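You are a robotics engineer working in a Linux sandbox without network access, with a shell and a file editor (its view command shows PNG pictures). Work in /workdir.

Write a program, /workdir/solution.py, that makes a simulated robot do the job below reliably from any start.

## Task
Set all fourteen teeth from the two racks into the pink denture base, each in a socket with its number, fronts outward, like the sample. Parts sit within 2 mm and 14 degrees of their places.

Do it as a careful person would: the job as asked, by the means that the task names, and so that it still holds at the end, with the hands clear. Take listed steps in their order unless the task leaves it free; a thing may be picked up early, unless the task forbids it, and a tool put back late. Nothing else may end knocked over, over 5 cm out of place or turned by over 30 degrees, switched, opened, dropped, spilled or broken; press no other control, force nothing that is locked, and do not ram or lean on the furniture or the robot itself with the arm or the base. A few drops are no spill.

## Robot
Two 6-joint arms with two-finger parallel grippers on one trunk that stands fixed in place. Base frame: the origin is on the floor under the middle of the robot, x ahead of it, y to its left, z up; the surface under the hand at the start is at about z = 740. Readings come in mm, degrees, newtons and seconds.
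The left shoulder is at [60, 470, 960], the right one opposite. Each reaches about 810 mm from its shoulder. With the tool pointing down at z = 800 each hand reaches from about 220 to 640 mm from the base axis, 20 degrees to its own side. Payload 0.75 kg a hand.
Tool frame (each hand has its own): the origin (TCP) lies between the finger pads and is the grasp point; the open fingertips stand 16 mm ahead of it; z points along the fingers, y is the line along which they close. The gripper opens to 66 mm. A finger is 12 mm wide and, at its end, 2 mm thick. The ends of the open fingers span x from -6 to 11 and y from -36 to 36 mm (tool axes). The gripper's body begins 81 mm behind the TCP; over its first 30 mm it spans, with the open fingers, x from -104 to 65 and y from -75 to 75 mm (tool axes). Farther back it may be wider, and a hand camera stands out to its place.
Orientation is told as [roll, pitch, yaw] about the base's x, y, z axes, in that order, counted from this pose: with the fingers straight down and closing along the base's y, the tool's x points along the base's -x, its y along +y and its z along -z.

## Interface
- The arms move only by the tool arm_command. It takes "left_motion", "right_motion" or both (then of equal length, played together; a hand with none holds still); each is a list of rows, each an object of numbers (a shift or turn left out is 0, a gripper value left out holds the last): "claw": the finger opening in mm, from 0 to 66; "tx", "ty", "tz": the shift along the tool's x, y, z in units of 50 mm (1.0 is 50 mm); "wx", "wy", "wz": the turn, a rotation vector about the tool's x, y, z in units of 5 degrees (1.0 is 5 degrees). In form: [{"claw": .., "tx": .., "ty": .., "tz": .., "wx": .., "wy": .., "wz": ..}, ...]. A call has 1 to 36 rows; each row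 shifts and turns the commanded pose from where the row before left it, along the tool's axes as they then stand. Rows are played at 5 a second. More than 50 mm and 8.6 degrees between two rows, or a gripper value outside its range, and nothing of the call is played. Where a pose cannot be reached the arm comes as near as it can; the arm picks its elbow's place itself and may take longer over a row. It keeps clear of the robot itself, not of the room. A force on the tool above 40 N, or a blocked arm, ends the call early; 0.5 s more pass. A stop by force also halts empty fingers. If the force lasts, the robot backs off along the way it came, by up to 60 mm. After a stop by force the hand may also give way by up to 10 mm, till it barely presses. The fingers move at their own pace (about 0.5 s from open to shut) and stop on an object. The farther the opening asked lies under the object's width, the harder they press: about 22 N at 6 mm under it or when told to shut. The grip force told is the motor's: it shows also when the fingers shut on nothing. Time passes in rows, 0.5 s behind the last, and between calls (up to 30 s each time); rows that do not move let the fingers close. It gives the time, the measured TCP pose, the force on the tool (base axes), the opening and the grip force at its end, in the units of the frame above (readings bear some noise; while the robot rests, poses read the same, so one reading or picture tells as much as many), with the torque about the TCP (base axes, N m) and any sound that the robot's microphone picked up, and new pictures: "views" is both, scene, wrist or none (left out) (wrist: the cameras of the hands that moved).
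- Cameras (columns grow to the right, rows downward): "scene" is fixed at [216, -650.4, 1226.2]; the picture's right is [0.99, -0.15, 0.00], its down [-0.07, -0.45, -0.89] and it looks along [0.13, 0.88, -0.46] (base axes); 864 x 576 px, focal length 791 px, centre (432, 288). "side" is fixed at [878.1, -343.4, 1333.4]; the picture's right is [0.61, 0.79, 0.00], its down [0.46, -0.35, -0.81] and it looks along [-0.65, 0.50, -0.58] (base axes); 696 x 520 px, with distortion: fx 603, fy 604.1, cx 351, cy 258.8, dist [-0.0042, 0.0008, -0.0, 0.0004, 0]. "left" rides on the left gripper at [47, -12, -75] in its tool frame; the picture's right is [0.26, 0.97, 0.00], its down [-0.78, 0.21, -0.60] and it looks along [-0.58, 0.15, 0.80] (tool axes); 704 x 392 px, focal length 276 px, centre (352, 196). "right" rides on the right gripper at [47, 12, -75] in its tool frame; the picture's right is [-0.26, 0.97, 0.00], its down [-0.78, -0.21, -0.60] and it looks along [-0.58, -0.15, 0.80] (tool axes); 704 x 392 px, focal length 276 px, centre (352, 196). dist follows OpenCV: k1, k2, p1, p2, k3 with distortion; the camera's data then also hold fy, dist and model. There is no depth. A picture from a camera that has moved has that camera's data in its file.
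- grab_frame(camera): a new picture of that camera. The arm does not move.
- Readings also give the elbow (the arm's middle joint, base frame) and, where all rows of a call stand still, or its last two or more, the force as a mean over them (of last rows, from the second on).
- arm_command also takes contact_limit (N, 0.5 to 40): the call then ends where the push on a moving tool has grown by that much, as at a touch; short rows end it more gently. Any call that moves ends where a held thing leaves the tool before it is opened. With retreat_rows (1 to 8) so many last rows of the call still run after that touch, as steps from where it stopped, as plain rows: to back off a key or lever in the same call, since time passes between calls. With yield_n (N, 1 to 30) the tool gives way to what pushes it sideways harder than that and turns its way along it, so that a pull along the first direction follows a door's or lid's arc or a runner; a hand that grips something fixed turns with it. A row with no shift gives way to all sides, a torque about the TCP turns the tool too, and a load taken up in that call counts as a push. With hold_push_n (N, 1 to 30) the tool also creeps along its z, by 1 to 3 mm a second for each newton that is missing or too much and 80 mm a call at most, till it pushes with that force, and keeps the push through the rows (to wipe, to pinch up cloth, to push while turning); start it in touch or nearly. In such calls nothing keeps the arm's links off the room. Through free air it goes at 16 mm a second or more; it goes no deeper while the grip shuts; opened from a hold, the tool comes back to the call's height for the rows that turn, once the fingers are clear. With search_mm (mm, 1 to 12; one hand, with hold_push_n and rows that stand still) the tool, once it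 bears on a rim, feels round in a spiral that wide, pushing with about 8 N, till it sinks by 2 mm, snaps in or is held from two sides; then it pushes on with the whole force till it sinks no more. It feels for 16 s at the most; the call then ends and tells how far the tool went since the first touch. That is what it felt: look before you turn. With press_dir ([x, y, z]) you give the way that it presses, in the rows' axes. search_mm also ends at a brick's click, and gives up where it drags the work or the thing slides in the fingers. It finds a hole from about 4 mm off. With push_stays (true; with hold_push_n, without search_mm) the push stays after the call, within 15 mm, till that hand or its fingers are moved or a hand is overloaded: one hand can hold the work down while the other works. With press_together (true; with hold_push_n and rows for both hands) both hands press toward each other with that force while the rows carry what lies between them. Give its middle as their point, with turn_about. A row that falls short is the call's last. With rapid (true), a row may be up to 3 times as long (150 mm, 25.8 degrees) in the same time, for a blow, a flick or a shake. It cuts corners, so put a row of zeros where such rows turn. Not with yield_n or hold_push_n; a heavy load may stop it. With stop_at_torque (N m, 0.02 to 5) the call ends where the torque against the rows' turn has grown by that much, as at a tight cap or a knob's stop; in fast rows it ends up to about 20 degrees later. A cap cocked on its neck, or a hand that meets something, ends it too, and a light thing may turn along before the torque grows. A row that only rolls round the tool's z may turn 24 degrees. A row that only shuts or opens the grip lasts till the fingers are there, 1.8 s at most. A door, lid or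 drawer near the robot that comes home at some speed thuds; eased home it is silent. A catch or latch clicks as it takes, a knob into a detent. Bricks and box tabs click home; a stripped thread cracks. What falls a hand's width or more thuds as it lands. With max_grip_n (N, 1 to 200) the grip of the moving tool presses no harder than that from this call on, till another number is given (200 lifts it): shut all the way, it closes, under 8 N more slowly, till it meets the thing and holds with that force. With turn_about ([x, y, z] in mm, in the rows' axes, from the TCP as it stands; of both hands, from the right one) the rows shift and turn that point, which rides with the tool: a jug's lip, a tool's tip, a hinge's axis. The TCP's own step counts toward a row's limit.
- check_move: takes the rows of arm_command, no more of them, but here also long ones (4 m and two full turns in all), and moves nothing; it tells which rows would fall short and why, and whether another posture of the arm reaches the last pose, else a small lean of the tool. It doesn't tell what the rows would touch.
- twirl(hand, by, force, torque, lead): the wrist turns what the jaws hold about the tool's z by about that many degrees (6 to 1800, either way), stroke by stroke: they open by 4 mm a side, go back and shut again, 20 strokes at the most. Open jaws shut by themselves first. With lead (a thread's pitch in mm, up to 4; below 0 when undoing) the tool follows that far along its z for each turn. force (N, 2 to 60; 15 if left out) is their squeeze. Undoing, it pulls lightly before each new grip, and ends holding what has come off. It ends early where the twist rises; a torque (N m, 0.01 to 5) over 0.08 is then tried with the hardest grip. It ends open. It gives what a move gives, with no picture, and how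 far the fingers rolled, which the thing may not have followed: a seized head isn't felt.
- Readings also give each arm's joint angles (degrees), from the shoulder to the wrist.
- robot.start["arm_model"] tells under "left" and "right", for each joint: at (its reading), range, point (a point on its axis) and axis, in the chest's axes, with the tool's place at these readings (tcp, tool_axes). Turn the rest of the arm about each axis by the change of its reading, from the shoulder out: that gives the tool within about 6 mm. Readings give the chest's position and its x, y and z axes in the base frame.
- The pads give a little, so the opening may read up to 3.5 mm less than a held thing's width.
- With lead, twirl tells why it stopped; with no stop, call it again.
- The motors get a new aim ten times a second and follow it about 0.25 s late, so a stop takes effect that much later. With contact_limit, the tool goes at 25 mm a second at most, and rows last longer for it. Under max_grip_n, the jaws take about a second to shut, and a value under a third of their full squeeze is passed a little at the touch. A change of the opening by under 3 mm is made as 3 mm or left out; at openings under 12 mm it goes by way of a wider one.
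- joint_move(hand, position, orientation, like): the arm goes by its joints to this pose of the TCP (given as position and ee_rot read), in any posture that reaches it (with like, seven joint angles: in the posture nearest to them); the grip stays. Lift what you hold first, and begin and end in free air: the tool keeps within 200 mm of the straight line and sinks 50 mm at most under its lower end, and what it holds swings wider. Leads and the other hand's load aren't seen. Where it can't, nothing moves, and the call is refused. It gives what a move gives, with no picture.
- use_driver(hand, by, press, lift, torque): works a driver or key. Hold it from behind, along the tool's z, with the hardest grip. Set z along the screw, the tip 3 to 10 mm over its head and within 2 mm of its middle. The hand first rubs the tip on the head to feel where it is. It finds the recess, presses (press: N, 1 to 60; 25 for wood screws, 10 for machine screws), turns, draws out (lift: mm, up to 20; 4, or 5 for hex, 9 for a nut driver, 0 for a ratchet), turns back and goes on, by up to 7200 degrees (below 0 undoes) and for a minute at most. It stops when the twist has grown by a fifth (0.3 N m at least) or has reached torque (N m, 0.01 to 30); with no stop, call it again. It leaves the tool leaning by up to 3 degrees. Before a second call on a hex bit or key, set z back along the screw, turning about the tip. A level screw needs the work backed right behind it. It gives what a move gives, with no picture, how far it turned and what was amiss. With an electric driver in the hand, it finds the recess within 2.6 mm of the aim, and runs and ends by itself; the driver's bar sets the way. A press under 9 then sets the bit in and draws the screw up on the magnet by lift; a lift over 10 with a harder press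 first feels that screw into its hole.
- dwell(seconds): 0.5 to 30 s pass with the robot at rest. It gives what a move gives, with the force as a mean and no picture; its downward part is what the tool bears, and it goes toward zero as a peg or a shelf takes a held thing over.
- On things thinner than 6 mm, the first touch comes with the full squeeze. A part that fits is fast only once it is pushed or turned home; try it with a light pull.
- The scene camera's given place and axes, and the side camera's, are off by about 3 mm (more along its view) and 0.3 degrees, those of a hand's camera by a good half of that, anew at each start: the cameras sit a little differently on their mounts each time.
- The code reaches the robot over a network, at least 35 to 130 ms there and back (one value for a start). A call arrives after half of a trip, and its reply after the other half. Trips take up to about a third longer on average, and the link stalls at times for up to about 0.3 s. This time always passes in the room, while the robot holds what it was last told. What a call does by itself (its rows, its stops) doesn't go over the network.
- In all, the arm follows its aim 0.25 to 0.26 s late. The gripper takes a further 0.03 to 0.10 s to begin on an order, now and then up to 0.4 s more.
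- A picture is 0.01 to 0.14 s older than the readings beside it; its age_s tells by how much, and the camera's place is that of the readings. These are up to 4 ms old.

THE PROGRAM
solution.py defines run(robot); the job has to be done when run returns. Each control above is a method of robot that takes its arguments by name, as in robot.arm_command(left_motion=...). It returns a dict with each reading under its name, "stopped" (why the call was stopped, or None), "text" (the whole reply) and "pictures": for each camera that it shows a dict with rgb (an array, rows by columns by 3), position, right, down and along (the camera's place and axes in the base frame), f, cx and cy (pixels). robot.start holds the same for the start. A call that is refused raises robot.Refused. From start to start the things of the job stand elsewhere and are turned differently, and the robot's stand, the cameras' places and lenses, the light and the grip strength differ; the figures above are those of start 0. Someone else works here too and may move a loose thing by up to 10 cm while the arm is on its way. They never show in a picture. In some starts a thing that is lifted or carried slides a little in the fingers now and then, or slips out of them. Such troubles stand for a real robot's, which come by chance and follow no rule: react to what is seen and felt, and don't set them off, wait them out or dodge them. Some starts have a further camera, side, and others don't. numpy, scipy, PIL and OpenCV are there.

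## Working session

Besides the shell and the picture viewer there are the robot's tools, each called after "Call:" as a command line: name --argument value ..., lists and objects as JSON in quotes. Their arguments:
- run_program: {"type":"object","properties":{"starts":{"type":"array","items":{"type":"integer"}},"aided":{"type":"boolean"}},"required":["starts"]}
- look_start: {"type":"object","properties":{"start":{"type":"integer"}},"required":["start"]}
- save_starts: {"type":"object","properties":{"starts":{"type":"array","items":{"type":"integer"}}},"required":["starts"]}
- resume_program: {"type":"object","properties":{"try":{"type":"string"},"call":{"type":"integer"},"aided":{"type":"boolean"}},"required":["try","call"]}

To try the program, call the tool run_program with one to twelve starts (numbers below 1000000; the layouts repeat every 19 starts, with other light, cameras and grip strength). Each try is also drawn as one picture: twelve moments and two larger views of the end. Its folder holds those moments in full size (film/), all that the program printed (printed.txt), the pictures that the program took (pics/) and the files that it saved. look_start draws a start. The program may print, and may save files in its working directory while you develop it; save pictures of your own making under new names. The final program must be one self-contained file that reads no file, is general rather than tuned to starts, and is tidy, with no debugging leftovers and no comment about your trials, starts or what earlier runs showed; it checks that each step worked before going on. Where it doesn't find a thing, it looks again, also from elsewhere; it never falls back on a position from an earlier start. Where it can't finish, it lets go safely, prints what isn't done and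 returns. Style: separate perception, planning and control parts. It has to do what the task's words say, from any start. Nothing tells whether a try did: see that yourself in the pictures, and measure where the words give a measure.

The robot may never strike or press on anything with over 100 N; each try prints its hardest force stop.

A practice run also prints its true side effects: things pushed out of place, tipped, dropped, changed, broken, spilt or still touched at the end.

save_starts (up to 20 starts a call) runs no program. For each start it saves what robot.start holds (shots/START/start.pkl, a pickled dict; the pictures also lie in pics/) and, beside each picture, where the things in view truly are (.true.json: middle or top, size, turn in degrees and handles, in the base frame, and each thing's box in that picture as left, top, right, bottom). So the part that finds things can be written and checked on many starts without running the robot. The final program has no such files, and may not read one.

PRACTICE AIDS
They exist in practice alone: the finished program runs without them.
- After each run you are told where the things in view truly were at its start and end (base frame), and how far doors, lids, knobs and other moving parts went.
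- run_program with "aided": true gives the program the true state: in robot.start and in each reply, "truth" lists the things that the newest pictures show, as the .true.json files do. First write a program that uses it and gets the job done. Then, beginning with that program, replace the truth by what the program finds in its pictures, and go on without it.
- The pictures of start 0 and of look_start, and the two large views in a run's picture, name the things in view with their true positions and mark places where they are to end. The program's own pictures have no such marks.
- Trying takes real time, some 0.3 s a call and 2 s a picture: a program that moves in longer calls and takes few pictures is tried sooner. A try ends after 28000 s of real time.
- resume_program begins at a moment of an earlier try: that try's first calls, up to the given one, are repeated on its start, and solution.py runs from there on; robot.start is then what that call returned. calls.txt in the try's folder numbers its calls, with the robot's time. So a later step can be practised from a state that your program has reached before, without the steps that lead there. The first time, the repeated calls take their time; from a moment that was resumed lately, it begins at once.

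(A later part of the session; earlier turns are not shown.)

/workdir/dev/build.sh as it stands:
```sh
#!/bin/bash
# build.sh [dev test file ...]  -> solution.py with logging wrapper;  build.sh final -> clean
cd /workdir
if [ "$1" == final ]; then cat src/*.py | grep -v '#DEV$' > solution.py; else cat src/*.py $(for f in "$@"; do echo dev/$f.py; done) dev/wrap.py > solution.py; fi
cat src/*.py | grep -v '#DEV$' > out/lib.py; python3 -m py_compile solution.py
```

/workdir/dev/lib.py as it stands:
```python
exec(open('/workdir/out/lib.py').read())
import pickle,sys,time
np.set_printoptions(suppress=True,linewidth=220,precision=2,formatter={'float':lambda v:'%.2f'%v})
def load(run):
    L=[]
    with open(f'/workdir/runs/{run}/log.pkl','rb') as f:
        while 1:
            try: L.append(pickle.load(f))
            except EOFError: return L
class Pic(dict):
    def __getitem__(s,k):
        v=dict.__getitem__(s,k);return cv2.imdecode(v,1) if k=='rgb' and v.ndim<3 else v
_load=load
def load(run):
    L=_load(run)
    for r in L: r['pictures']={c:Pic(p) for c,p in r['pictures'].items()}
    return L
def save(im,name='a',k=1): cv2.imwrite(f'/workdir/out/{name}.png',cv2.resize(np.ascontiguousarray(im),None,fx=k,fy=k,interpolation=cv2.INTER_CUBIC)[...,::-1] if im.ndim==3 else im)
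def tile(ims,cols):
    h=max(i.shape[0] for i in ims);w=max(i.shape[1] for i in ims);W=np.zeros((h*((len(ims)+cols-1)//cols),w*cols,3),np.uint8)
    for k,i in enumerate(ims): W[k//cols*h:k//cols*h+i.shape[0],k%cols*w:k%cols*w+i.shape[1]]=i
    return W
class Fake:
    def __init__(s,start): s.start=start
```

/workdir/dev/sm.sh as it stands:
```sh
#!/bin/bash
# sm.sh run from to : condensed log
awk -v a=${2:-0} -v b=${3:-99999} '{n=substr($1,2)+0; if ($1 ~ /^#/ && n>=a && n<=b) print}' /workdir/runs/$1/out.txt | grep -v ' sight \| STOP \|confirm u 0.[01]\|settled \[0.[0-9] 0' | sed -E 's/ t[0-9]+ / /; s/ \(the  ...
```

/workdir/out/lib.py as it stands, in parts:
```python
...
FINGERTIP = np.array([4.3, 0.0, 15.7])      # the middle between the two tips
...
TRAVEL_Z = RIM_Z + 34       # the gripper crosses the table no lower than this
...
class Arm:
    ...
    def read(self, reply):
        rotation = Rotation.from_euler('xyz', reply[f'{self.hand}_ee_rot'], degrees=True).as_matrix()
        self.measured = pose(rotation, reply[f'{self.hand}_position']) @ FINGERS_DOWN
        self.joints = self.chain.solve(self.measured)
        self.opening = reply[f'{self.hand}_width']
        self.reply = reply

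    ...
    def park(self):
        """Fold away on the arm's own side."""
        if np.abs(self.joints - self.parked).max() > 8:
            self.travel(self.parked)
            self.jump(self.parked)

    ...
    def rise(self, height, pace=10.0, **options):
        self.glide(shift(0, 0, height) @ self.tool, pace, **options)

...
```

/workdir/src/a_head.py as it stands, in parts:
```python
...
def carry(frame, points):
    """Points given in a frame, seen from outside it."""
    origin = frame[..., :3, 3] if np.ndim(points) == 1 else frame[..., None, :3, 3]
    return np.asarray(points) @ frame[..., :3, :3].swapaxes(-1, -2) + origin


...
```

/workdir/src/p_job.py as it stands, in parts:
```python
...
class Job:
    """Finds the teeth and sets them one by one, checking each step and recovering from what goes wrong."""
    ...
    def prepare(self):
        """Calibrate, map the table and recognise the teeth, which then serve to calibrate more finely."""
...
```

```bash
    def sight(self, view):
        """The base's pose in a view that should show it."""
        bench = self.bench
        base, agreement = fit_base(view, bench.base, (1.5, 1.5, 0.7, 0.1, 0.1, 0.5), filled=bench.filled)
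        note('sight', '%.2f' % agreement, step_of(inverse(bench.base) @ base))  #DEV
        if agreement < 0.3:
            other, better = sight_base(view, base[:3, 3], 130, bench.filled)
            note('resight', '%.2f' % agreement, '%.2f' % better, None if other is None else step_of(inverse(bench.base) @ other))  #DEV
            moved = better > agreement + 0.08 and length(step_of(inverse(base) @ levelled(other))[[0, 1, 5]]) > 2
            if moved or agreement < 0.08:
                self.base_lost = True
                raise Trouble('the base is no longer where it was')
        return base

    def refind_base(self):
        """Look for the base round its last place, then measure its pose closely."""
        bench = self.bench
        if not self.carrying:
            self.use_nearest(bench.base[:3, 3])
        views = look_over(self.arm, bench.base[:3, 3])
        for within in (170, 30):
            base, agreement = max((sight_base(view, bench.base[:3, 3], within, bench.filled) for view in views),
                                  key=lambda fit: fit[1], default=(None, 0))
            if agreement < 0.12:
                raise Trouble('the base was not found again')
            bench.base = levelled(base)
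            stations = islice(viewpoints(self.arm, bench.base[:3, 3], Ground(bench), WIDE_OPEN, 135, 0.36), 2)
            views = map(self.arm.look_from, stations)
        note('base again', bench.base[:3, 3], yaw_of(bench.base), agreement)  #DEV
        self.base_lost = False

    def inspect(self, sockets, least):
        """Look at the base from several sides, most closely at some sockets; whether all on it is in order.

        Sockets whose teeth do not sit right count as empty again, and a tooth astray as loose.
        """
        bench, views, wrong, stray = self.bench, [], [], None
        self.use_nearest(bench.base[:3, 3])
        bases = []  #DEV
        for joints in islice(viewpoints(self.arm, bench.base[:3, 3], Ground(bench), WIDE_OPEN, 125, 0.36), 5):
            view = self.arm.look_from(joints)
            views.append(view.from_frame(self.sight(view)))
            bases.append(view.camera @ inverse(views[-1].camera))  #DEV
            if len(views) >= least:
                wrong = [socket for socket in bench.filled if crown_share(views, socket, bench.filled) < 0.62
                         or (socket in sockets and seat_height(views, socket, bench.filled) > 1.8)]
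                stray = find_stray(views, bench.filled)
                note('seats', [(s.name, '%.2f %.1f' % (crown_share(views, s, bench.filled), seat_height(views, s, bench.filled))) for s in bench.filled if s in sockets or s in wrong], 'stray', stray, true_of(carry(bench.base @ sockets[0].seat, (0, 0, 8))) if sockets else '')  #DEV
                if not wrong and stray is None:
                    break
        keep('inspect', views=views, bases=bases, filled=[socket.name for socket in bench.filled])  #DEV
        bench.filled = [socket for socket in bench.filled if socket not in wrong]
        bench.loose = [tooth for tooth in bench.loose if not bench.on_base(tooth.middle)]
        if wrong or stray is not None:
            self.recognise_stray(views)
            self.clue = bench.base[:3, 3]
        return len(views) >= least and not wrong

    def recognise_stray(self, views):
        """Add a tooth that some views, in the base's frame, show astray on it to the loose ones."""
        bench = self.bench
        place, kinds = find_stray(views, bench.filled), set(bench.missing_kinds())
        if place is not None and kinds:
            views = [view.from_frame(inverse(bench.base)) for view in views]
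            matches, unexplained = recognise(views, carry(bench.base, place), kinds, crowns_in(bench.filled, bench.base))
            note('stray', matches[0].shape.kind, matches[0].middle, 'yaw %.0f tilt %.0f' % (yaw_of(matches[0].frame), tilt_of(matches[0].frame)), 'u %.2f lead %.2f' % (unexplained, lead_of(matches)), true_of(matches[0].middle))  #DEV
            socket = bench.socket_under(matches[0])
            if socket is not None:
                bench.filled.append(socket)
            elif unexplained < 0.5:
                bench.loose.append(matches[0])

    # ---- Handling a tooth

    def confirm(self, tooth):
        """Correct a loose tooth's pose by how the hand now sees it."""
        view, bench = self.arm.view(), self.bench
        match, unexplained = look_again(view, tooth, bench.teeth_round(tooth.middle))
        note('confirm', 'u %.2f' % unexplained, match.change)  #DEV
        keep('confirm', views=[view], tooth=match)  #DEV
        if unexplained > (0.6 if bench.on_base(tooth.middle) else 0.38):
            bench.loose.remove(tooth)
            raise Trouble(f'the {tooth.shape.kind} is no longer where it was')
        tooth.expected, tooth.change = match.frame, np.zeros(6)

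    def measure(self, view):
        """Update the hold of the tooth in the hand."""
        hold = self.carrying.hold
        if view.opening < 1.5:
            raise Trouble(f'the {hold.shape.kind} has left the fingers')
        spread = (0.7, 0.3, 0.25, 2, 2, 4) if hold.blind else (0.8, 0.35, 0.25, 8, 10, 6)
        match, unexplained = fit_in_hand(view, hold.shape, inverse(hold.tool), spread)
        note('in hand', 'u %.2f' % unexplained, match.change, 'tip', match.frame[:3, 3] - match.expected[:3, 3], 'w', view.opening, 'tilt %.0f' % tilt_of(view.tool @ match.frame), true_of(carry(view.tool @ match.frame, (0, 0, hold.shape.height / 2)), True))  #DEV
        keep('hand', views=[view], tooth=match)  #DEV
        if unexplained < 0.4:
            self.carrying.hold = Hold(hold.shape, inverse(match.frame), view.opening + PAD_GIVE)

    def surround(self, tooth, hold):
        """Bring the open fingers down round a tooth: beside a lying one, till they touch what it lies on."""
        arm, goal, lies = self.arm, tooth.frame @ hold.tool, tilt_of(tooth.frame) >= 45
        above = 5 * lies * arm.slope(GRIP_POINT)
        arm.glide(shift(*above) @ goal, 5)
        beside, _ = arm.settle(GRIP_POINT, carry(goal, GRIP_POINT) + above, 0.6, 1.5 if lies else 0.7, arm.slope(GRIP_POINT) if lies else UP)
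        if lies:
            arm.sink(GRIP_POINT, carry(goal, GRIP_POINT)[2] - 0.5, 3)
        note('settled', carry(arm.tool, GRIP_POINT) - carry(goal, GRIP_POINT))  #DEV
        if beside > 1.6 or abs(carry(arm.tool, GRIP_POINT) - carry(goal, GRIP_POINT))[2] > (2.8 if lies else 1.6):
            raise Trouble(f'the fingers could not be brought round the {tooth.shape.kind}')

    def take(self, move):
        """Pick a loose tooth up."""
        arm, tooth, hold = move.arm, move.tooth, move.hold
        note('-----', tooth.shape.kind, tooth.middle, 'for', move.socket.name, arm.hand, 'lean %.0f skew %.0f' % (hold.lean, hold.skew), 'rolling' * bool(hold.rolling), 'w %.1f' % hold.width)  #DEV
        self.use(arm)
        self.bench.failures.append(tooth.frame @ hold.tool)
        arm.travel(arm.calibration.solve(shift(0, 0, 45) @ tooth.frame @ hold.tool), opening=hold.approach)
        arm.glide(shift(0, 0, 16) @ tooth.frame @ hold.tool, 12, look=True)
        self.confirm(tooth)
        self.surround(tooth, hold)
        self.confirm(tooth)
        hold = centred(tooth.shape, (inverse(tooth.frame) @ arm.tool)[None])[0]
        self.bench.loose.remove(tooth)
        arm.grip(0)
        if abs(arm.opening + PAD_GIVE - hold.width) > 2.2:
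            note('widths', arm.opening, hold.width)  #DEV
            arm.grip(move.hold.approach)
            raise Trouble(f'the fingers did not close properly on the {tooth.shape.kind}')
        self.carrying = replace(move, hold=hold)
        self.bench.failures.pop()
        arm.rise(30, look=True)
        self.measure(arm.view())

    def lay_down(self, frame):
        """Lower the tooth in the hand till it touches the table, and let go; where it then is."""
        arm, hold = self.arm, self.carrying.hold
        note('put down', frame[:3, 3], 'yaw %.0f tilt %.0f' % (yaw_of(frame), tilt_of(frame)))  #DEV
        surface = carry(frame, hold.shape.surface)
        foot = carry(inverse(frame @ hold.tool), surface[surface[:, 2].argmin()])
        arm.travel(arm.calibration.solve(shift(0, 0, 45) @ frame @ hold.tool))
        arm.glide(shift(0, 0, 5) @ frame @ hold.tool, 12)
        arm.sink(foot, surface[:, 2].min() - 3, 4)
        place = carry(arm.tool @ inverse(hold.tool), (0, 0, 10))
        note('down', carry(arm.tool, foot), 'tilt %.1f' % tilt_of(arm.tool @ inverse(hold.tool)))  #DEV
        arm.grip(arm.opening + 10)
        self.carrying = None
        arm.rise(40)
        return place

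    def put_down(self, frame):
        """Put the tooth in the hand on the table, and see how it has come to rest."""
        kind = self.carrying.hold.shape.kind
        self.clue = self.lay_down(frame)
        self.examine(self.clue, [kind])

    def line_up(self, mouth):
        """Measure tooth and base, and bring the one over a mouth of the other; the base's pose, or None."""
        arm, bench, socket = self.arm, self.bench, self.carrying.socket
        joints = base_lookout(arm, arm.calibration.solve(bench.base @ mouth @ self.carrying.hold.tool)[5], bench)
        if joints is None:
            return None
        view = arm.look_from(joints)
        self.measure(view)
        base, hold = self.sight(view), self.carrying.hold
        note('free', '%.2f' % crown_share([view.from_frame(base)], socket, bench.filled))  #DEV
        if (crown_share([view.from_frame(base)], socket, bench.filled) > 0.6
                or strain([arm], shift(0, 0, 15) @ base @ mouth @ hold.tool)[0] == np.inf):
            return None
        arm.travel(arm.calibration.solve(shift(0, 0, 24) @ base @ mouth @ hold.tool))
        arm.glide(shift(0, 0, 14) @ base @ mouth @ hold.tool, look=True)
        view = arm.view()
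        nearer, agreement = fit_base(view, base, (0.6, 0.6, 0.3, 0.05, 0.05, 0.1), (2, 1.5), bench.filled,
                                     [(hold.shape, inverse(base) @ arm.tool @ inverse(hold.tool))])
        note('hover', '%.2f' % agreement, step_of(inverse(base) @ nearer))  #DEV
        keep('hover', views=[view], base=nearer, held=inverse(hold.tool), socket=socket.name)  #DEV
        return nearer if agreement > 0.2 else base

    def enter(self, base, mouth):
        """Lower the tooth in the hand into a mouth, feeling round if it lands on the rim; whether it is in."""
        arm, hold, misses = self.arm, self.carrying.hold, []
        tip, centre = inverse(hold.tool)[:3, 3], (base @ mouth)[:3, 3]
        shut, parted = room_to_sink(hold, mouth, self.bench.filled)
        arm.settle(tip, centre + 14 * UP, 0.9, 3)
        while len(misses) < 4:
            above = next_aim(misses) + 3.2 * arm.slope(tip) - 0.4 * (arm.slope(tip) - UP)
            arm.glide(shift(*above) @ base @ mouth @ hold.tool, 4)
            arm.settle(tip, centre + above, 0.35, 1.3, arm.slope(tip))
            start = carry(arm.tool, tip) - centre  #DEV
            arm.sink(tip, centre[2] - np.clip(shut + 0.5, 3, 6))
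            offset = carry(arm.tool, tip) - centre
            note('sunk', start, '->', offset, 'room %.1f %.1f' % (shut, parted), arm.opening)  #DEV
            if -offset[2] > np.clip(shut - 0.8, 2.2, 3.2):
                arm.settle(tip, centre - min(-offset[2], max(parted, 2.5)) * UP, 1.3, 1.0, tries=3)
                note('letting go', carry(arm.tool, tip) - centre)  #DEV
                keep('deep', views=[arm.view()], base=base, held=inverse(hold.tool), socket=self.carrying.socket.name)  #DEV
                return True
            misses.append(offset)
        arm.rise(25)
        return False

    def set_in(self, mouth):
        """Set the tooth in the hand into a mouth of its socket and check it; False if it is still in the hand."""
        arm, socket = self.arm, self.carrying.socket
        base = self.line_up(mouth)
        if base is None or not self.enter(base, mouth):
            return False
        arm.grip(arm.opening + RELEASE)
        self.carrying = None
        self.bench.filled.append(socket)
        arm.rise(26, 7)
        self.inspect([socket], 2)
        return True

    def deliver(self):
        """Bring the tooth in the hand to its socket, or else to a place where it can be taken better."""
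        for straight_on in (True, True, True, False):
            mouth, rest = self.planner.destination(self.carrying, straight_on)
            if rest is not None:
                self.put_down(rest)
                return None if straight_on else self.inspect([], 3)
            if mouth is not None and self.set_in(mouth):
                return None
        return self.put_down(self.carrying.tooth.frame)

    def withdraw(self):
        """Bring the arm at work back into free air after some trouble."""
        self.clue = carry(self.arm.tool, FINGERTIP)
        for step in (partial(self.arm.rise, 40), self.arm.park):
            with suppress(Trouble, self.arm.robot.Refused):
                step()
        if self.arm.opening < 1.5:
            self.carrying = None
        self.arm.holding = self.carrying is not None

    # ---- The whole

    def step(self):
        """Do the next thing; False when there is nothing more to do."""
        if self.planner is None:
            self.prepare()
        elif self.base_lost:
            self.refind_base()
        elif self.carrying:
            self.deliver()
        elif len(self.bench.filled) == len(SOCKETS):
            return not self.inspect(SOCKETS, 4)
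        elif self.clue is not None and self.bench.missing_kinds():
            self.search()
        elif self.bench.loose and (move := self.planner.next_move()):
            self.clue = None
            self.take(move)
        elif self.searches < self.MOST_SEARCHES:
            self.bench.loose = []
            self.search()
        else:
            return False
        return True

    def work(self):
        for _ in range(self.MOST_STEPS):
            try:
                if not self.step():
                    break
            except (Trouble, self.arm.robot.Refused) as trouble:
                note('TROUBLE', trouble)  #DEV
                print(f'Recovering: {trouble}.')
                self.withdraw()

    def finish(self):
        """Leave the hands empty and clear, and tell what is not done."""
        if self.carrying:
            with suppress(Trouble, self.arm.robot.Refused):
                self.lay_down(self.carrying.tooth.frame)
        self.withdraw()
        empty = [socket.name for socket in SOCKETS if self.bench is None or socket not in self.bench.filled]
        print(f'Not done: no tooth is set in socket {", ".join(empty)}.' if empty else 'All fourteen teeth are set.')


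def run(robot):
    job = Job(robot)
    job.work()
    job.finish()
EOF
python3 - <<'EOF'
s=open('/workdir/src/k_plan.py').read()
s=s.replace('''    def teeth_round(self''','''    def socket_under(self, tooth):
        """The socket, so far thought empty, in which a tooth sits right; or None."""
        for socket in SOCKETS:
            seated = replace(tooth, expected=self.base @ socket.seat, change=np.zeros(6))
            if (socket not in self.filled and socket.kind == tooth.shape.kind and tooth.resembles(seated, 14)
                    and length(tooth.middle - seated.middle) < 1.5):
                return socket
        return None

    def teeth_round(self''')
open('/workdir/src/k_plan.py','w').write(s)
s=open('/workdir/dev/wrap.py').read()
s=s.replace("rep=getattr(s.r,name)(**kw);s.n+=1","\n            if s.t>CAP: raise RuntimeError('time cap')\n            rep=getattr(s.r,name)(**kw);s.n+=1").replace("def call(**kw):\n            \n","def call(**kw):\n")
s=s.replace("class _Log:","CAP=1400\nclass _Log:")
s=s.replace("def note(*a): print(","_TR=[]\ndef note(*a):\n    if a[0]=='TROUBLE':\n        _TR.append(1)\n        if len(_TR)>7: print(*a);raise RuntimeError('too many troubles')\n    print(")
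open('/workdir/dev/wrap.py','w').write(s)
EOF
dev/build.sh; sed -n 1,30p dev/wrap.py; cat dev/rp.py; python3 -m pyflakes solution.py 2>&1 | head
```

```text
# ---- development wrapper
import pickle as _pk, sys as _sys, time as _time, traceback as _tb, resource as _rs
np.set_printoptions(suppress=True,linewidth=220,precision=2,formatter={'float':lambda v:'%.1f'%v})
CAP=1400
class _Log:
    def __init__(s,r):
        s.r=r;s.start=r.start;s.Refused=r.Refused;s.f=open('log.pkl','wb');s.k=open('keep.pkl','wb');s.n=0;s.t=0;s.truth=[];s.put('start',{},r.start)
    def put(s,name,kw,rep):
        d={k:v for k,v in rep.items()};d['pictures']={c:dict(p,rgb=cv2.imencode('.png',np.asarray(p['rgb']))[1]) for c,p in (rep.get('pictures') or {}).items()};d['call']=name;d['kw']=kw
        for p in (rep.get('pictures') or {}).values(): p['n']=s.n
        s.t=rep.get('time',s.t)
        if rep.get('truth'): s.truth=rep['truth']
        _pk.dump(d,s.f);s.f.flush()
        if rep.get('stopped') or 'reach' in rep.get('text','') or 'sound' in rep.get('text',''): print('#%d'%s.n,'STOP',rep.get('stopped'),[l for l in rep['text'].split('\n') if 'reach' in l or 'sound' in l],flush=True)
    def __getattr__(s,name):
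        def call(**kw):
            if s.t>CAP: raise RuntimeError('time cap')
            rep=getattr(s.r,name)(**kw);s.n+=1;s.put(name,kw,rep);return rep
        return call
_run=run;_vi=View.__init__
def _init(s,p,*a): _vi(s,p,*a);s.n=p.get('n')
View.__init__=_init
_TR=[]
def note(*a):
    if a[0]=='TROUBLE':
        _TR.append(1)
        if len(_TR)>7: print(*a);raise RuntimeError('too many troubles')
    print('#%d t%.0f'%(_R.n,_R.t),*a,flush=True)
exec(open('/workdir/dev/kv.py').read())
class Replay:
    Refused=KeyError
    def __init__(s,L): s.L=L;s.start=L[0];s.n=0
    def __getattr__(s,name):
        def call(**kw):
            s.n+=1;assert s.L[s.n]['call']==name,(s.n,name,s.L[s.n]['call']);return s.L[s.n]
        return call
def replay(run):
    L=load(run);R=Replay(L);arms=[Arm(R,h) for h in('left','right')]
    for a in arms: a.jump(np.zeros(6))
    ev,seen=look_round(arms);return L,R,arms,ev,seen
python3.13: No module named pyflakes
```

```bash
cd /workdir; export OMP_NUM_THREADS=1 OPENBLAS_NUM_THREADS=1
python3 - <<'EOF'
s=open('/workdir/src/p_job.py').read()
a=s.index('        """Bring the arm at work back');b=s.index('        if self.arm.opening < 1.5:\n            self.carrying = None')
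s=s[:a]+'''        """Bring the arms back into free air, and note a tooth that has left the fingers."""
        self.clue = carry(self.arm.tool, FINGERTIP)
        for arm in self.arms:
            with suppress(Trouble, arm.robot.Refused):
                if carry(arm.tool, FINGERTIP)[2] < TRAVEL_Z + 20:
                    arm.rise(40)
            with suppress(Trouble, arm.robot.Refused):
                arm.park()
'''+s[b:]
open('/workdir/src/p_job.py','w').write(s)
EOF
dev/build.sh
cat > dev/i2.py <<'EOF'
# smoke test: replay pictures of an old run, ignoring call types
exec(open('/workdir/dev/kv.py').read())
import resource
src=''.join(open('/workdir/src/'+f).read() for f in sorted(__import__('os').listdir('/workdir/src')))
exec(src)
def note(*a): print(*a)
def keep(*a,**k): pass
def true_of(*a): return ''
class Replay:
    Refused=KeyError
    def __init__(s,L): s.L=L;s.start=L[0];s.n=0
    def __getattr__(s,name):
        def call(**kw):
            s.n+=1;assert s.L[s.n]['call']==name,(s.n,name,s.L[s.n]['call']);return s.L[s.n]
        return call
L=load(sys.argv[1]);R=Replay(L);J=Job(R);t=time.time()
try: J.prepare()
except AssertionError as e: print(e)
print(time.time()-t,resource.getrusage(0).ru_maxrss/1000)
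EOF
python3 dev/i2.py 012_start14 2>&1 | tail -50
```

```text
circle left 0.76 [387.33 -8.52 801.59]
circle left 0.83 [386.11 -7.58 801.94]
circle left 0.74 [385.18 -7.23 800.95]
circle left 0.87 [386.25 -4.18 807.24]
circle left 0.79 [388.47 -2.08 804.84]
circle left 0.81 [387.72 -5.34 802.06]
circle left 0.81 [387.53 -6.39 802.42]
circle left 0.67 [379.43 -7.01 804.38]
circle right 0.81 [391.40 11.37 799.66]
circle right 0.82 [390.10 12.36 801.36]
circle right 0.31 [387.14 11.20 789.59]
circle right 0.76 [385.05 15.53 804.90]
circle right 0.64 [384.34 19.26 807.34]
circle right 0.79 [387.92 15.92 806.17]
circle right 0.85 [389.25 12.17 800.50]
circle right 0.84 [384.49 8.80 797.41]
rims [2.45 2.41 4.06 1.27 2.80 2.87 4.69 4.49 3.07 2.93 5.10 2.90 2.37 2.37 5.41] marks 15
base [379.53 5.69 804.50] 98.2345365995463 15
examined molar [529.52 256.18 747.84] yaw 10 tilt 0 3 u 0.06 lead 1.82 dz -1.0 
examined molar [518.42 174.74 747.94] yaw -2 tilt 0 3 u 0.06 lead 2.16 dz -0.5 
examined premolar [548.29 68.95 748.76] yaw 87 tilt 0 3 u 0.05 lead 2.70 dz 0.2 
examined lateral incisor [480.88 52.21 747.99] yaw 159 tilt 0 3 u 0.05 lead 2.70 dz -1.6 
examined central incisor [489.51 20.48 748.69] yaw -24 tilt 0 3 u 0.07 lead 1.89 dz -0.6 
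examined molar [523.06 27.82 748.06] yaw 165 tilt 0 3 u 0.06 lead 1.94 dz -1.0 
examined canine [466.08 21.95 748.96] yaw 2 tilt 0 3 u 0.05 lead 2.30 dz -0.4 
examined premolar [542.82 -19.25 748.51] yaw -7 tilt 0 3 u 0.04 lead 3.64 dz 0.1 
examined central incisor [510.19 -110.22 749.13] yaw -178 tilt 0 3 u 0.05 lead 2.33 dz 0.2 
examined premolar [503.12 -165.94 748.60] yaw 12 tilt 0 3 u 0.06 lead 3.14 dz 0.3 
examined premolar [407.91 -114.34 747.71] yaw 91 tilt 0 3 u 0.06 lead 2.65 dz -1.3 
examined canine [468.52 -41.53 749.03] yaw -31 tilt 0 3 u 0.04 lead 3.48 dz -0.6 
examined molar [372.41 -208.76 747.12] yaw 15 tilt 0 3 u 0.07 lead 2.02 dz -1.8 
examined lateral incisor [338.71 93.09 747.40] yaw 83 tilt 0 3 u 0.05 lead 2.82 dz -1.7 
base [378.90 5.86 804.50] 98.2004085357999 missing []
105.65367031097412 418.136
```

Call:
run_program --starts '[1,2,4,6,7,12]' --aided true

```text
start 1: the program ran to its end; ended at 1416 s after 336 calls; force stops 0; side effects: none; picture: runs/013_start1/film.png
truly, at the start (base frame, mm): pink denture base middle [449.0, 97.0, 772.0], turned 93.0 degrees; central incisor middle [503.0, 1.0, 749.0], turned -63.0 degrees; lateral incisor middle [294.0, -49.0, 748.0], turned 110.0 degrees; canine middle [612.0, 247.0, 749.0], turned -93.0 degrees; premolar middle [309.0, 98.0, 748.0], turned -107.0 degrees; molar middle [320.0, 22.0, 748.0], turned -15.0 degrees; molar middle [353.0, 158.0, 748.0], turned -86.0 degrees; central incisor middle [294.0, -197.0, 749.0], turned -66.0 degrees; lateral incisor middle [488.0, -162.0, 748.0], turned 36.0 degrees; canine middle [461.0, -103.0, 749.0], turned 124.0 degrees; premolar middle [471.0, -80.0, 748.0], turned -87.0 degrees; premolar middle [493.0, 206.0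, 748.0], turned 95.0 degrees; molar middle [478.0, -5.0, 748.0], turned 84.0 degrees; molar middle [338.0, -76.0, 748.0], turned -26.0 degrees; tooth rack middle [420.0, -100.0, 746.0], turned -90.0 degrees; tooth rack middle [420.0, 240.0, 746.0], turned -90.0 degrees
truly, at the end (base frame, mm): pink denture base middle [453.0, 99.0, 772.0], turned 87.0 degrees; central incisor middle [350.0, -25.0, 749.0], turned 15.0 degrees; lateral incisor middle [294.0, -49.0, 748.0], turned 110.0 degrees; canine middle [470.0, 115.0, 806.0], turned 139.0 degrees; premolar middle [309.0, 98.0, 748.0], turned -107.0 degrees; molar middle [320.0, 22.0, 748.0], turned -15.0 degrees; molar middle [353.0, 158.0, 748.0], turned -86.0 degrees; central incisor middle [294.0, -197.0, 749.0], turned -66.0 degrees; lateral incisor middle [474.0, 109.0, 805.0], turned 120.0 degrees; canine middle [461.0, -103.0, 749.0], turned 124.0 degrees; premolar middle [471.0, -80.0, 748.0], turned -87.0 degrees; premolar middle [493.0, 206.0, 748.0], turned 95.0 degrees; molar middle [478.0, -5.0, 748.0], turned 84.0 degrees; molar middle [338.0, -76.0, 748.0], turned -26.0 degrees; sample denture middle [408.0, -275.0, 760.0], turned -90.0 degrees; plaster spatula middle [551.0, -472.0, 745.0], turned -70.0 degrees
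truly, parts that move: dial turns from 0 (shut) to 355 (open) degrees: 0 at the start, 0 to 0 on the way, 0 at the end; kitchen scale tare button slides from 0 (shut) to 2 (open) mm: -0 at the start, -0 to -0 on the way, -0 at the end
RuntimeError: time cap

wall 2158 cpu 607 mem 326

start 2: the program ran to its end; ended at 1401 s after 654 calls; force stops 0; side effects: dt r7 is still touched; picture: runs/013_start2/film.png
truly, at the start (base frame, mm): pink denture base middle [373.0, 63.0, 772.0], turned 85.0 degrees; central incisor middle [569.0, -6.0, 749.0], turned -122.0 degrees; lateral incisor middle [537.0, -239.0, 748.0], turned -174.0 degrees; canine middle [404.0, -88.0, 749.0], turned 1.0 degrees; premolar middle [543.0, 308.0, 748.0], turned -156.0 degrees; premolar middle [412.0, 263.0, 748.0], turned -16.0 degrees; molar middle [405.0, 225.0, 748.0], turned 145.0 degrees; molar middle [568.0, 208.0, 748.0], turned -151.0 degrees; central incisor middle [551.0, -99.0, 749.0], turned 3.0 degrees; lateral incisor middle [512.0, 22.0, 748.0], turned -11.0 degrees; canine middle [408.0, -186.0, 749.0], turned 154.0 degrees; premolar middle [354.0, -160.0, 748.0], turned 110.0 degrees; premolar middle [487.0, 43.0, 748.0], turned -128.0 degrees; molar middle [459.0, 34.0, 748.0], turned -76.0 degrees; molar middle [489.0, 94.0, 748.0], turned 167.0 degrees; tooth rack middle [470.0, -150.0, 746.0], turned -90.0 degrees
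truly, at the end (base frame, mm): pink denture base middle [375.0, 64.0, 772.0], turned 84.0 degrees; central incisor middle [399.0, 66.0, 806.0], turned 96.0 degrees; lateral incisor middle [397.0, 74.0, 805.0], turned 117.0 degrees; canine middle [393.0, 80.0, 806.0], turned 136.0 degrees; premolar middle [382.0, 42.0, 805.0], turned -159.0 degrees; premolar middle [386.0, 84.0, 805.0], turned 148.0 degrees; molar middle [372.0, 91.0, 805.0], turned 164.0 degrees; molar middle [356.0, 39.0, 805.0], turned 178.0 degrees; central incisor middle [398.0, 57.0, 806.0], turned 72.0 degrees; lateral incisor middle [395.0, 51.0, 805.0], turned 52.0 degrees; canine middle [389.0, 46.0, 806.0], turned 33.0 degrees; premolar middle [375.0, 40.0, 805.0], turned 13.0 degrees; premolar middle [380.0, 87.0, 805.0], turned -24.0 degrees; molar middle [367.0, 39.0, 805.0], turned -175.0 degrees; molar middle [364.0, 92.0, 811.0], turned 168.0 degrees; tooth rack middle [470.0, 190.0, 746.0], turned -90.0 degrees
truly, parts that move: dial turns from 0 (shut) to 355 (open) degrees: 0 at the start, 0 to 0 on the way, 0 at the end; kitchen scale tare button slides from 0 (shut) to 2 (open) mm: -0 at the start, -0 to -0 on the way, -0 at the end
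RuntimeError: time cap

wall 2139 cpu 350 mem 321

start 4: the program ran to its end; ended at 1402 s after 630 calls; force stops 0; side effects: none; picture: runs/013_start4/film.png
truly, at the start (base frame, mm): pink denture base middle [476.0, 6.0, 772.0], turned -78.0 degrees; central incisor middle [326.0, -26.0, 749.0], turned -57.0 degrees; lateral incisor middle [508.0, 127.0, 748.0], turned 122.0 degrees; canine middle [434.0, 336.0, 749.0], turned 81.0 degrees; premolar middle [543.0, 92.0, 748.0], turned -128.0 degrees; premolar middle [343.0, 162.0, 748.0], turned -14.0 degrees; molar middle [370.0, 161.0, 748.0], turned 80.0 degrees; molar middle [569.0, 370.0, 748.0], turned -150.0 degrees; central incisor middle [369.0, -153.0, 749.0], turned -134.0 degrees; lateral incisor middle [373.0, 12.0, 748.0], turned 41.0 degrees; canine middle [409.0, 98.0, 749.0], turned -135.0 degrees; premolar middle [536.0, 143.0, 748.0], turned 34.0 degrees; premolar middle [363.0, 67.0, 748.0], turned 70.0 degrees; molar middle [556.0, -218.0, 748.0], turned 3.0 degrees; molar middle [380.0, -94.0, 748.0], turned -147.0 degrees; tooth rack middle [470.0, -150.0, 746.0], turned -90.0 degrees
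truly, at the end (base frame, mm): pink denture base middle [478.0, 8.0, 772.0], turned -75.0 degrees; central incisor middle [454.0, 6.0, 806.0], turned -87.0 degrees; lateral incisor middle [455.0, 14.0, 805.0], turned -108.0 degrees; canine middle [434.0, 336.0, 749.0], turned 81.0 degrees; premolar middle [464.0, 26.0, 805.0], turned -138.0 degrees; premolar middle [482.0, -16.0, 805.0], turned 176.0 degrees; molar middle [405.0, -133.0, 748.0], turned 20.0 degrees; molar middle [486.0, 38.0, 805.0], turned 19.0 degrees; central incisor middle [369.0, -153.0, 749.0], turned -134.0 degrees; lateral incisor middle [373.0, 12.0, 748.0], turned 41.0 degrees; canine middle [409.0, 98.0, 749.0], turned -135.0 degrees; premolar middle [422.0, 87.0, 743.0], turned 119.0 degrees; premolar middle [363.0, 67.0, 748.0], turned 70.0 degrees; molar middle [500.0, -14.0, 805.0], turned 11.0 degrees; molar middle [490.0, -16.0, 805.0], turned -176.0 degrees; tooth rack middle [470.0, 190.0, 746.0], turned -90.0 degrees
truly, parts that move: dial turns from 0 (shut) to 355 (open) degrees: 0 at the start, 0 to 0 on the way, 0 at the end; kitchen scale tare button slides from 0 (shut) to 2 (open) mm: -0 at the start, -0 to -0 on the way, -0 at the end
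RuntimeError: time cap

wall 2038 cpu 351 mem 305

start 6: the program ran to its end; ended at 1401 s after 551 calls; force stops 1, the hardest at 45 N; side effects: none; picture: runs/013_start6/film.png
truly, at the start (base frame, mm): pink denture base middle [323.0, 62.0, 772.0], turned -40.0 degrees; central incisor middle [498.0, 257.0, 749.0], turned -63.0 degrees; lateral incisor middle [464.0, 359.0, 748.0], turned 103.0 degrees; canine middle [472.0, 227.0, 749.0], turned 104.0 degrees; premolar middle [497.0, 59.0, 748.0], turned -56.0 degrees; premolar middle [313.0, 180.0, 748.0], turned 174.0 degrees; molar middle [455.0, 3.0, 748.0], turned 130.0 degrees; molar middle [354.0, 359.0, 748.0], turned -65.0 degrees; central incisor middle [360.0, 191.0, 749.0], turned -35.0 degrees; lateral incisor middle [491.0, -199.0, 748.0], turned -130.0 degrees; canine middle [555.0, -12.0, 749.0], turned 106.0 degrees; premolar middle [505.0, -70.0, 748.0], turned 71.0 degrees; premolar middle [425.0, 87.0, 748.0], turned 64.0 degrees; molar middle [470.0, 61.0, 748.0], turned -103.0 degrees; molar middle [421.0, 37.0, 748.0], turned 49.0 degrees; tooth rack middle [420.0, -100.0, 746.0], turned -90.0 degrees
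truly, at the end (base frame, mm): pink denture base middle [320.0, 63.0, 772.0], turned -43.0 degrees; central incisor middle [300.0, 49.0, 806.0], turned -55.0 degrees; lateral incisor middle [297.0, 56.0, 805.0], turned -72.0 degrees; canine middle [296.0, 63.0, 806.0], turned -94.0 degrees; premolar middle [298.0, 71.0, 805.0], turned 74.0 degrees; premolar middle [301.0, 78.0, 805.0], turned 66.0 degrees; molar middle [351.0, 56.0, 805.0], turned 43.0 degrees; molar middle [305.0, 85.0, 805.0], turned 57.0 degrees; central incisor middle [307.0, 43.0, 806.0], turned -31.0 degrees; lateral incisor middle [314.0, 40.0, 805.0], turned -11.0 degrees; canine middle [322.0, 40.0, 806.0], turned 9.0 degrees; premolar middle [329.0, 42.0, 805.0], turned 20.0 degrees; premolar middle [336.0, 45.0, 805.0], turned 27.0 degrees; molar middle [311.0, 94.0, 805.0], turned 52.0 degrees; molar middle [343.0, 50.0, 805.0], turned 36.0 degrees; tooth rack middle [420.0, -100.0, 746.0], turned -90.0 degrees
truly, parts that move: dial turns from 0 (shut) to 355 (open) degrees: 0 at the start, 0 to 0 on the way, 0 at the end; kitchen scale tare button slides from 0 (shut) to 2 (open) mm: -0 at the start, -0 to -0 on the way, -0 at the end
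RuntimeError: time cap

wall 2130 cpu 438 mem 297

start 7: the program ran to its end; ended at 1077 s after 514 calls; force stops 0; side effects: none; picture: runs/013_start7/film.png
truly, at the start (base frame, mm): pink denture base middle [387.0, 53.0, 772.0], turned 8.0 degrees; central incisor middle [375.0, 200.0, 749.0], turned 111.0 degrees; lateral incisor middle [504.0, 112.0, 748.0], turned 15.0 degrees; canine middle [467.0, 349.0, 749.0], turned -27.0 degrees; premolar middle [366.0, -74.0, 748.0], turned 87.0 degrees; premolar middle [392.0, 343.0, 748.0], turned 2.0 degrees; molar middle [414.0, 139.0, 748.0], turned 127.0 degrees; molar middle [626.0, 210.0, 748.0], turned 123.0 degrees; central incisor middle [365.0, -165.0, 749.0], turned -136.0 degrees; lateral incisor middle [356.0, -118.0, 748.0], turned -109.0 degrees; canine middle [316.0, -117.0, 749.0], turned -94.0 degrees; premolar middle [471.0, -127.0, 748.0], turned 48.0 degrees; premolar middle [491.0, -63.0, 748.0], turned -67.0 degrees; molar middle [279.0, 24.0, 748.0], turned 159.0 degrees; molar middle [490.0, 73.0, 748.0], turned 136.0 degrees; tooth rack middle [420.0, -100.0, 746.0], turned -90.0 degrees
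truly, at the end (base frame, mm): pink denture base middle [387.0, 51.0, 772.0], turned 9.0 degrees; central incisor middle [395.0, 28.0, 806.0], turned 21.0 degrees; lateral incisor middle [402.0, 33.0, 805.0], turned 42.0 degrees; canine middle [406.0, 39.0, 806.0], turned 61.0 degrees; premolar middle [409.0, 46.0, 805.0], turned 73.0 degrees; premolar middle [411.0, 53.0, 805.0], turned -101.0 degrees; molar middle [357.0, 63.0, 805.0], turned -76.0 degrees; molar middle [411.0, 72.0, 805.0], turned 95.0 degrees; central incisor middle [386.0, 27.0, 806.0], turned 0.0 degrees; lateral incisor middle [379.0, 29.0, 805.0], turned -23.0 degrees; canine middle [373.0, 33.0, 806.0], turned -42.0 degrees; premolar middle [364.0, 45.0, 805.0], turned 119.0 degrees; premolar middle [368.0, 39.0, 805.0], turned -54.0 degrees; molar middle [411.0, 62.0, 805.0], turned 87.0 degrees; molar middle [360.0, 53.0, 805.0], turned 110.0 degrees; sample denture middle [408.0, -275.0, 760.0], turned -90.0 degrees
truly, parts that move: dial turns from 0 (shut) to 355 (open) degrees: 0 at the start, 0 to 0 on the way, 0 at the end; kitchen scale tare button slides from 0 (shut) to 2 (open) mm: -0 at the start, -0 to -0 on the way, -0 at the end
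 '1.00 -0.3'), ('3 right', '1.00 -0.1'), ('1 right', '1.00 0.5'), ('1 left', '1.00 0.5'), ('6 left', '0.99 0.0'), ('5 right', '0.98 0.1'), ('4 right', '1.00 0.2'), ('6 right', '0.99 -0.0')] stray None | TRUE molar d[9.0 -5.9 -0.1] yaw -76 tilt 0
All fourteen teeth are set.
wall 1634 cpu 241 mem 289

start 12: the program ran to its end; ended at 1405 s after 538 calls; force stops 0; side effects: none; picture: runs/013_start12/film.png
truly, at the start (base frame, mm): pink denture base middle [511.0, 15.0, 772.0], turned -53.0 degrees; central incisor middle [537.0, 223.0, 743.0], turned -118.0 degrees; lateral incisor middle [370.0, 118.0, 748.0], turned -27.0 degrees; canine middle [399.0, -33.0, 749.0], turned 118.0 degrees; premolar middle [606.0, -30.0, 748.0], turned 27.0 degrees; premolar middle [396.0, 284.0, 748.0], turned 82.0 degrees; molar middle [378.0, 195.0, 748.0], turned 71.0 degrees; molar middle [402.0, 21.0, 748.0], turned -30.0 degrees; central incisor middle [602.0, 105.0, 749.0], turned -25.0 degrees; lateral incisor middle [606.0, -152.0, 748.0], turned -170.0 degrees; canine middle [473.0, -157.0, 749.0], turned 68.0 degrees; premolar middle [374.0, -77.0, 748.0], turned 21.0 degrees; premolar middle [560.0, -246.0, 748.0], turned -42.0 degrees; molar middle [461.0, -221.0, 748.0], turned 19.0 degrees; molar middle [575.0, -119.0, 748.0], turned 84.0 degrees; tooth rack middle [520.0, -150.0, 746.0], turned -90.0 degrees
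truly, at the end (base frame, mm): pink denture base middle [511.0, 15.0, 772.0], turned -53.0 degrees; central incisor middle [537.0, 223.0, 743.0], turned -118.0 degrees; canine middle [488.0, 19.0, 806.0], turned -104.0 degrees; premolar middle [523.0, -5.0, 805.0], turned 18.0 degrees; premolar middle [396.0, 284.0, 748.0], turned 82.0 degrees; molar middle [378.0, 195.0, 748.0], turned 71.0 degrees; molar middle [402.0, 119.0, 748.0], turned -29.0 degrees; central incisor middle [494.0, -3.0, 806.0], turned -41.0 degrees; lateral incisor middle [422.0, -154.0, 742.0], turned -157.0 degrees; canine middle [509.0, -8.0, 806.0], turned -1.0 degrees; premolar middle [374.0, -77.0, 748.0], turned 21.0 degrees; premolar middle [516.0, -7.0, 805.0], turned 11.0 degrees; molar middle [540.0, 3.0, 805.0], turned -147.0 degrees; molar middle [531.0, -2.0, 805.0], turned 27.0 degrees; tooth rack middle [520.0, -150.0, 746.0], turned -90.0 degrees; sample denture middle [508.0, -325.0, 760.0], turned -90.0 degrees
truly, parts that move: dial turns from 0 (shut) to 355 (open) degrees: 0 at the start, 0 to 0 on the way, 0 at the end; kitchen scale tare button slides from 0 (shut) to 2 (open) mm: -0 at the start, -0 to -0 on the way, -0 at the end
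RuntimeError: time cap

wall 2063 cpu 443 mem 310
```

```bash
cd /workdir; W=190 dev/sm.sh 013_start1 0 9999 | grep -v circle | head -120
```

```text
#40 rims [1.7 3.9 2.5 3.9 2.5 2.6 4.1 3.2 4.7 2.8 3.6 1.6 2.3 2.6 4.2] marks 16
#40 base [448.7 97.0 804.5] 92.66350468970262 14
#43 examined premolar [597.7 361.2 748.9] yaw 74 tilt 0 3 u 0.42 lead 1.04 dz 1.1 | premola d[-1.7 -1.2 -0.9] yaw -107 tilt 0
#44 examined premolar [597.6 360.8 748.0] yaw 77 tilt 0 4 u 0.31 lead 1.11 dz -1.2 | premola d[-1.6 -0.8 -0.0] yaw -107 tilt 0
#45 examined premolar [598.1 361.0 747.8] yaw 73 tilt 0 5 u 0.34 lead 1.07 dz -1.2 | canine d[13.9 -114.0 1.2] yaw -93 tilt 0
#46 examined premolar [597.9 361.0 748.2] yaw 72 tilt 0 6 u 0.31 lead 1.08 dz -0.8 | premola d[-1.9 -1.0 -0.2] yaw -107 tilt 0
#49 examined canine [613.2 246.7 749.2] yaw -95 tilt 0 3 u 0.07 lead 1.88 dz -0.2 | canine d[-1.2 0.3 -0.2] yaw -93 tilt 0
#52 examined premolar [493.4 206.4 747.4] yaw 96 tilt 0 3 u 0.10 lead 1.90 dz -0.7 | premola d[-0.4 -0.4 0.6] yaw 95 tilt 0
#55 examined molar [352.3 159.2 747.2] yaw 94 tilt 0 3 u 0.15 lead 1.43 dz -1.7 | molar d[0.7 -1.2 0.8] yaw -86 tilt 0
#58 examined premolar [308.1 99.4 747.0] yaw 73 tilt 0 3 u 0.11 lead 1.92 dz -1.8 | premola d[0.9 -1.4 1.0] yaw -107 tilt 0
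#61 examined molar [319.2 23.6 747.8] yaw -12 tilt 0 3 u 0.16 lead 1.37 dz -3.2 | molar d[0.8 -1.6 0.2] yaw -15 tilt 0
#66 examined lateral [292.9 -49.7 746.9] yaw 111 tilt 0 3 u 0.08 lead 2.23 dz -2.3 | lateral d[1.1 0.7 1.1] yaw 110 tilt 0
#69 examined molar [337.2 -76.6 746.7] yaw 154 tilt 0 3 u 0.08 lead 1.71 dz -3.3 | molar d[0.8 0.6 1.3] yaw -26 tilt 0
#72 examined central [292.2 -197.4 747.3] yaw -65 tilt 0 3 u 0.09 lead 1.67 dz -2.8 | central d[1.8 0.4 1.7] yaw -66 tilt 0
#75 examined lateral [486.8 -163.2 747.0] yaw 37 tilt 0 3 u 0.06 lead 2.86 dz -2.3 | lateral d[1.2 1.2 1.0] yaw 36 tilt 0
#78 examined canine [460.0 -104.0 747.9] yaw 128 tilt 0 3 u 0.08 lead 1.71 dz -2.1 | canine d[1.0 1.0 1.1] yaw 124 tilt 0
#81 examined premolar [471.0 -80.8 747.1] yaw 92 tilt 0 3 u 0.09 lead 2.22 dz -1.9 | premola d[0.0 0.8 0.9] yaw -87 tilt 0
#84 examined molar [477.9 -5.4 747.1] yaw 83 tilt 0 3 u 0.10 lead 1.56 dz -2.1 | molar d[0.1 0.4 0.9] yaw 84 tilt 0
#87 examined central [503.3 0.9 748.2] yaw -63 tilt 0 3 u 0.08 lead 1.44 dz -1.7 | central d[-0.3 0.1 0.8] yaw -63 tilt 0
#92 base [448.3 96.8 804.5] 92.7017636869453 missing ['premolar']
#92 search [448.3 96.8 804.5] ['premolar']
#105 seats [] stray None 
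#128 ----- lateral [486.5 -163.6 748.1] for 2 right right lean 44 skew 0  w 5.4
#134 settled [-0.1 -0.3 -0.6]
#137 in hand u 0.08 [0.1 -0.3 -0.1 2.6 -1.7 2.1] tip [-0.2 -0.1 0.2] w 3.7 tilt 2 | lateral d[2.0 1.9 -0.3] yaw 35 tilt 0
#138 in hand u 0.10 [-0.1 0.2 0.1 0.2 3.8 -1.0] tip [0.5 -0.0 -0.5] w 3.7 tilt 32 | lateral d[1.2 0.8 -0.4] yaw 114 tilt 30
#138 free 0.00
#140 hover 0.68 [-0.1 0.1 0.2 -0.0 0.0 0.0]
#143   sink 8.3 8.3
#144   sink 3.2 0.0
#145   sink 2.7 -3.0
#145 sunk [0.1 0.1 2.3] -> [-0.3 -0.3 -3.3] room 8.2 8.2 3.7
#145 letting go [-0.3 -0.3 -3.3]
#152 seats [('2 right', '0.69 0.4')] stray None | lateral d[0.3 0.6 -0.1] yaw 126 tilt 0
#152 ----- central [503.2 0.5 748.4] for 1 right right lean 22 skew 0  w 7.1
#165 in hand u 0.07 [0.6 -0.1 -0.1 -1.5 2.4 -0.2] tip [1.1 0.1 -0.0] w 5.4 tilt 2 | central d[0.0 0.2 -0.1] yaw -63 tilt 0
#165 put down [348.0 -24.0 740.0] yaw 15 tilt 0
#167   sink 6.0 6.0
#168   sink 3.0 0.0
#169   sink 3.1 -3.0
#169 down [347.4 -26.6 740.1] tilt 0.5
#174 examined central [348.2 -24.9 748.7] yaw 15 tilt 0 3 u 0.12 lead 1.69 dz -1.2 | central d[1.8 -0.1 0.3] yaw 15 tilt 0
#174 search [348.5 -24.8 750.1] ['premolar']
#186 seats [] stray None 
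#202 ----- canine [612.7 246.3 748.8] for 3 right left lean 8 skew 0  w 6.5
#208 settled [0.2 -0.2 -0.1]
#211 in hand u 0.09 [0.2 0.2 0.0 -1.5 0.4 -0.0] tip [0.3 0.5 0.1] w 5.1 tilt 1 | canine d[-0.8 0.2 0.7] yaw -93 tilt 1
#212 in hand u 0.06 [-0.1 -0.1 0.1 0.6 0.3 0.6] tip [-0.1 -0.1 0.0] w 5.1 tilt 9 | canine d[1.9 0.9 -0.1] yaw 97 tilt 8
#212 free 0.00
#214 hover 0.66 [-0.4 -0.2 -0.1 0.0 -0.0 -0.0]
#219   sink 9.7 9.7
#220   sink 1.1 0.0
#221   sink 0.3 -1.2
#221 sunk [0.7 -0.7 3.7] -> [-0.5 0.4 -5.7] room 5.5 2.0 5.1
#222 letting go [0.7 -0.3 -3.0]
#226 resight 0.15 0.66 [1.6 -4.2 -0.1 0.2 0.1 -5.8]
#226 TROUBLE the base is no longer where it was
#235 base again [452.1 98.8 804.5] 86.76938957274038 0.5725806451612904
#235 search [456.3 103.3 833.2] ['premolar']
#245 examined lateral [408.3 199.6 748.6] yaw 78 tilt 0 3 u 0.73 lead 1.01 dz 1.5 | molar d[-55.3 -41.6 -0.6] yaw -86 tilt 0
#248 examined lateral [405.6 239.4 751.3] yaw -71 tilt 82 3 u 0.58 lead 1.09 dz 2.5 | premola d[87.4 -33.4 -3.3] yaw 95 tilt 0
#251 examined central [410.8 260.1 751.2] yaw -102 tilt 75 3 u 0.58 lead 1.01 dz 2.5 | premola d[82.2 -54.1 -3.2] yaw 95 tilt 0
#257 examined lateral [409.1 219.0 751.2] yaw 77 tilt 75 3 u 0.63 lead 1.04 dz 2.5 | molar d[-56.1 -61.0 -3.2] yaw -86 tilt 0
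#267 seats [] stray [44.2 2.2 -6.1] 
#268 seats [] stray [44.2 2.2 -6.1] 
#269 seats [] stray [44.2 2.2 -6.1] 
#269 stray premolar [454.0 144.6 792.4] yaw 44 tilt 80 u 0.77 lead 1.00 | canine d[16.0 -29.6 13.6] yaw 139 tilt 0
#279 examined premolar [597.2 360.8 749.2] yaw 76 tilt 0 3 u 0.42 lead 1.09 dz 1.2 | premola d[-1.2 -0.8 -1.2] yaw -107 tilt 0
#280 examined premolar [597.1 360.4 748.0] yaw 76 tilt 0 4 u 0.30 lead 1.14 dz -1.2 | premola d[-1.1 -0.4 -0.0] yaw -107 tilt 0
#281 examined premolar [597.5 360.8 748.2] yaw 76 tilt 0 5 u 0.35 lead 1.11 dz -1.2 | premola d[-104.5 -154.8 -0.2] yaw 95 tilt 0
#282 examined premolar [597.1 360.7 748.3] yaw 76 tilt 0 6 u 0.32 lead 1.10 dz -0.8 | premola d[-1.1 -0.7 -0.3] yaw -107 tilt 0
#288 examined lateral [409.3 279.5 750.8] yaw 88 tilt 83 3 u 0.53 lead 1.01 dz 2.3 | premola d[83.7 -73.5 -2.8] yaw 95 tilt 0
#296 examined lateral [404.8 -58.8 750.3] yaw -98 tilt 88 3 u 0.71 lead 1.11 dz 2.5 | central d[-54.8 33.8 -1.3] yaw 15 tilt 0
#308 examined lateral [409.0 -103.7 750.2] yaw 111 tilt 68 3 u 0.51 lead 1.16 dz 3.0 | canine d[52.0 0.7 -1.2] yaw 124 tilt 0
#311 examined lateral [409.0 -139.6 749.8] yaw 85 tilt 81 3 u 0.58 lead 1.02 dz 2.6 | canine d[52.0 36.6 -0.8] yaw 124 tilt 0
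#314 examined lateral [409.6 -121.9 751.1] yaw 90 tilt 80 3 u 0.66 lead 1.00 dz 2.8 | canine d[51.4 18.9 -2.1] yaw 124 tilt 0
#317 search [452.1 98.8 804.5] ['premolar']
#329 examined premolar [404.2 219.6 751.9] yaw 59 tilt 75 3 u 0.62 lead 1.01 dz 2.8 | molar d[-51.2 -61.6 -3.9] yaw -86 tilt 0
#332 examined lateral [406.2 240.8 750.5] yaw 56 tilt 0 3 u 0.56 lead 1.01 dz 2.5 | premola d[86.8 -34.8 -2.5] yaw 95 tilt 0
#335 examined lateral [411.0 260.6 751.6] yaw -99 tilt 79 3 u 0.58 lead 1.01 dz 2.4 | premola d[82.0 -54.6 -3.6] yaw 95 tilt 0
```

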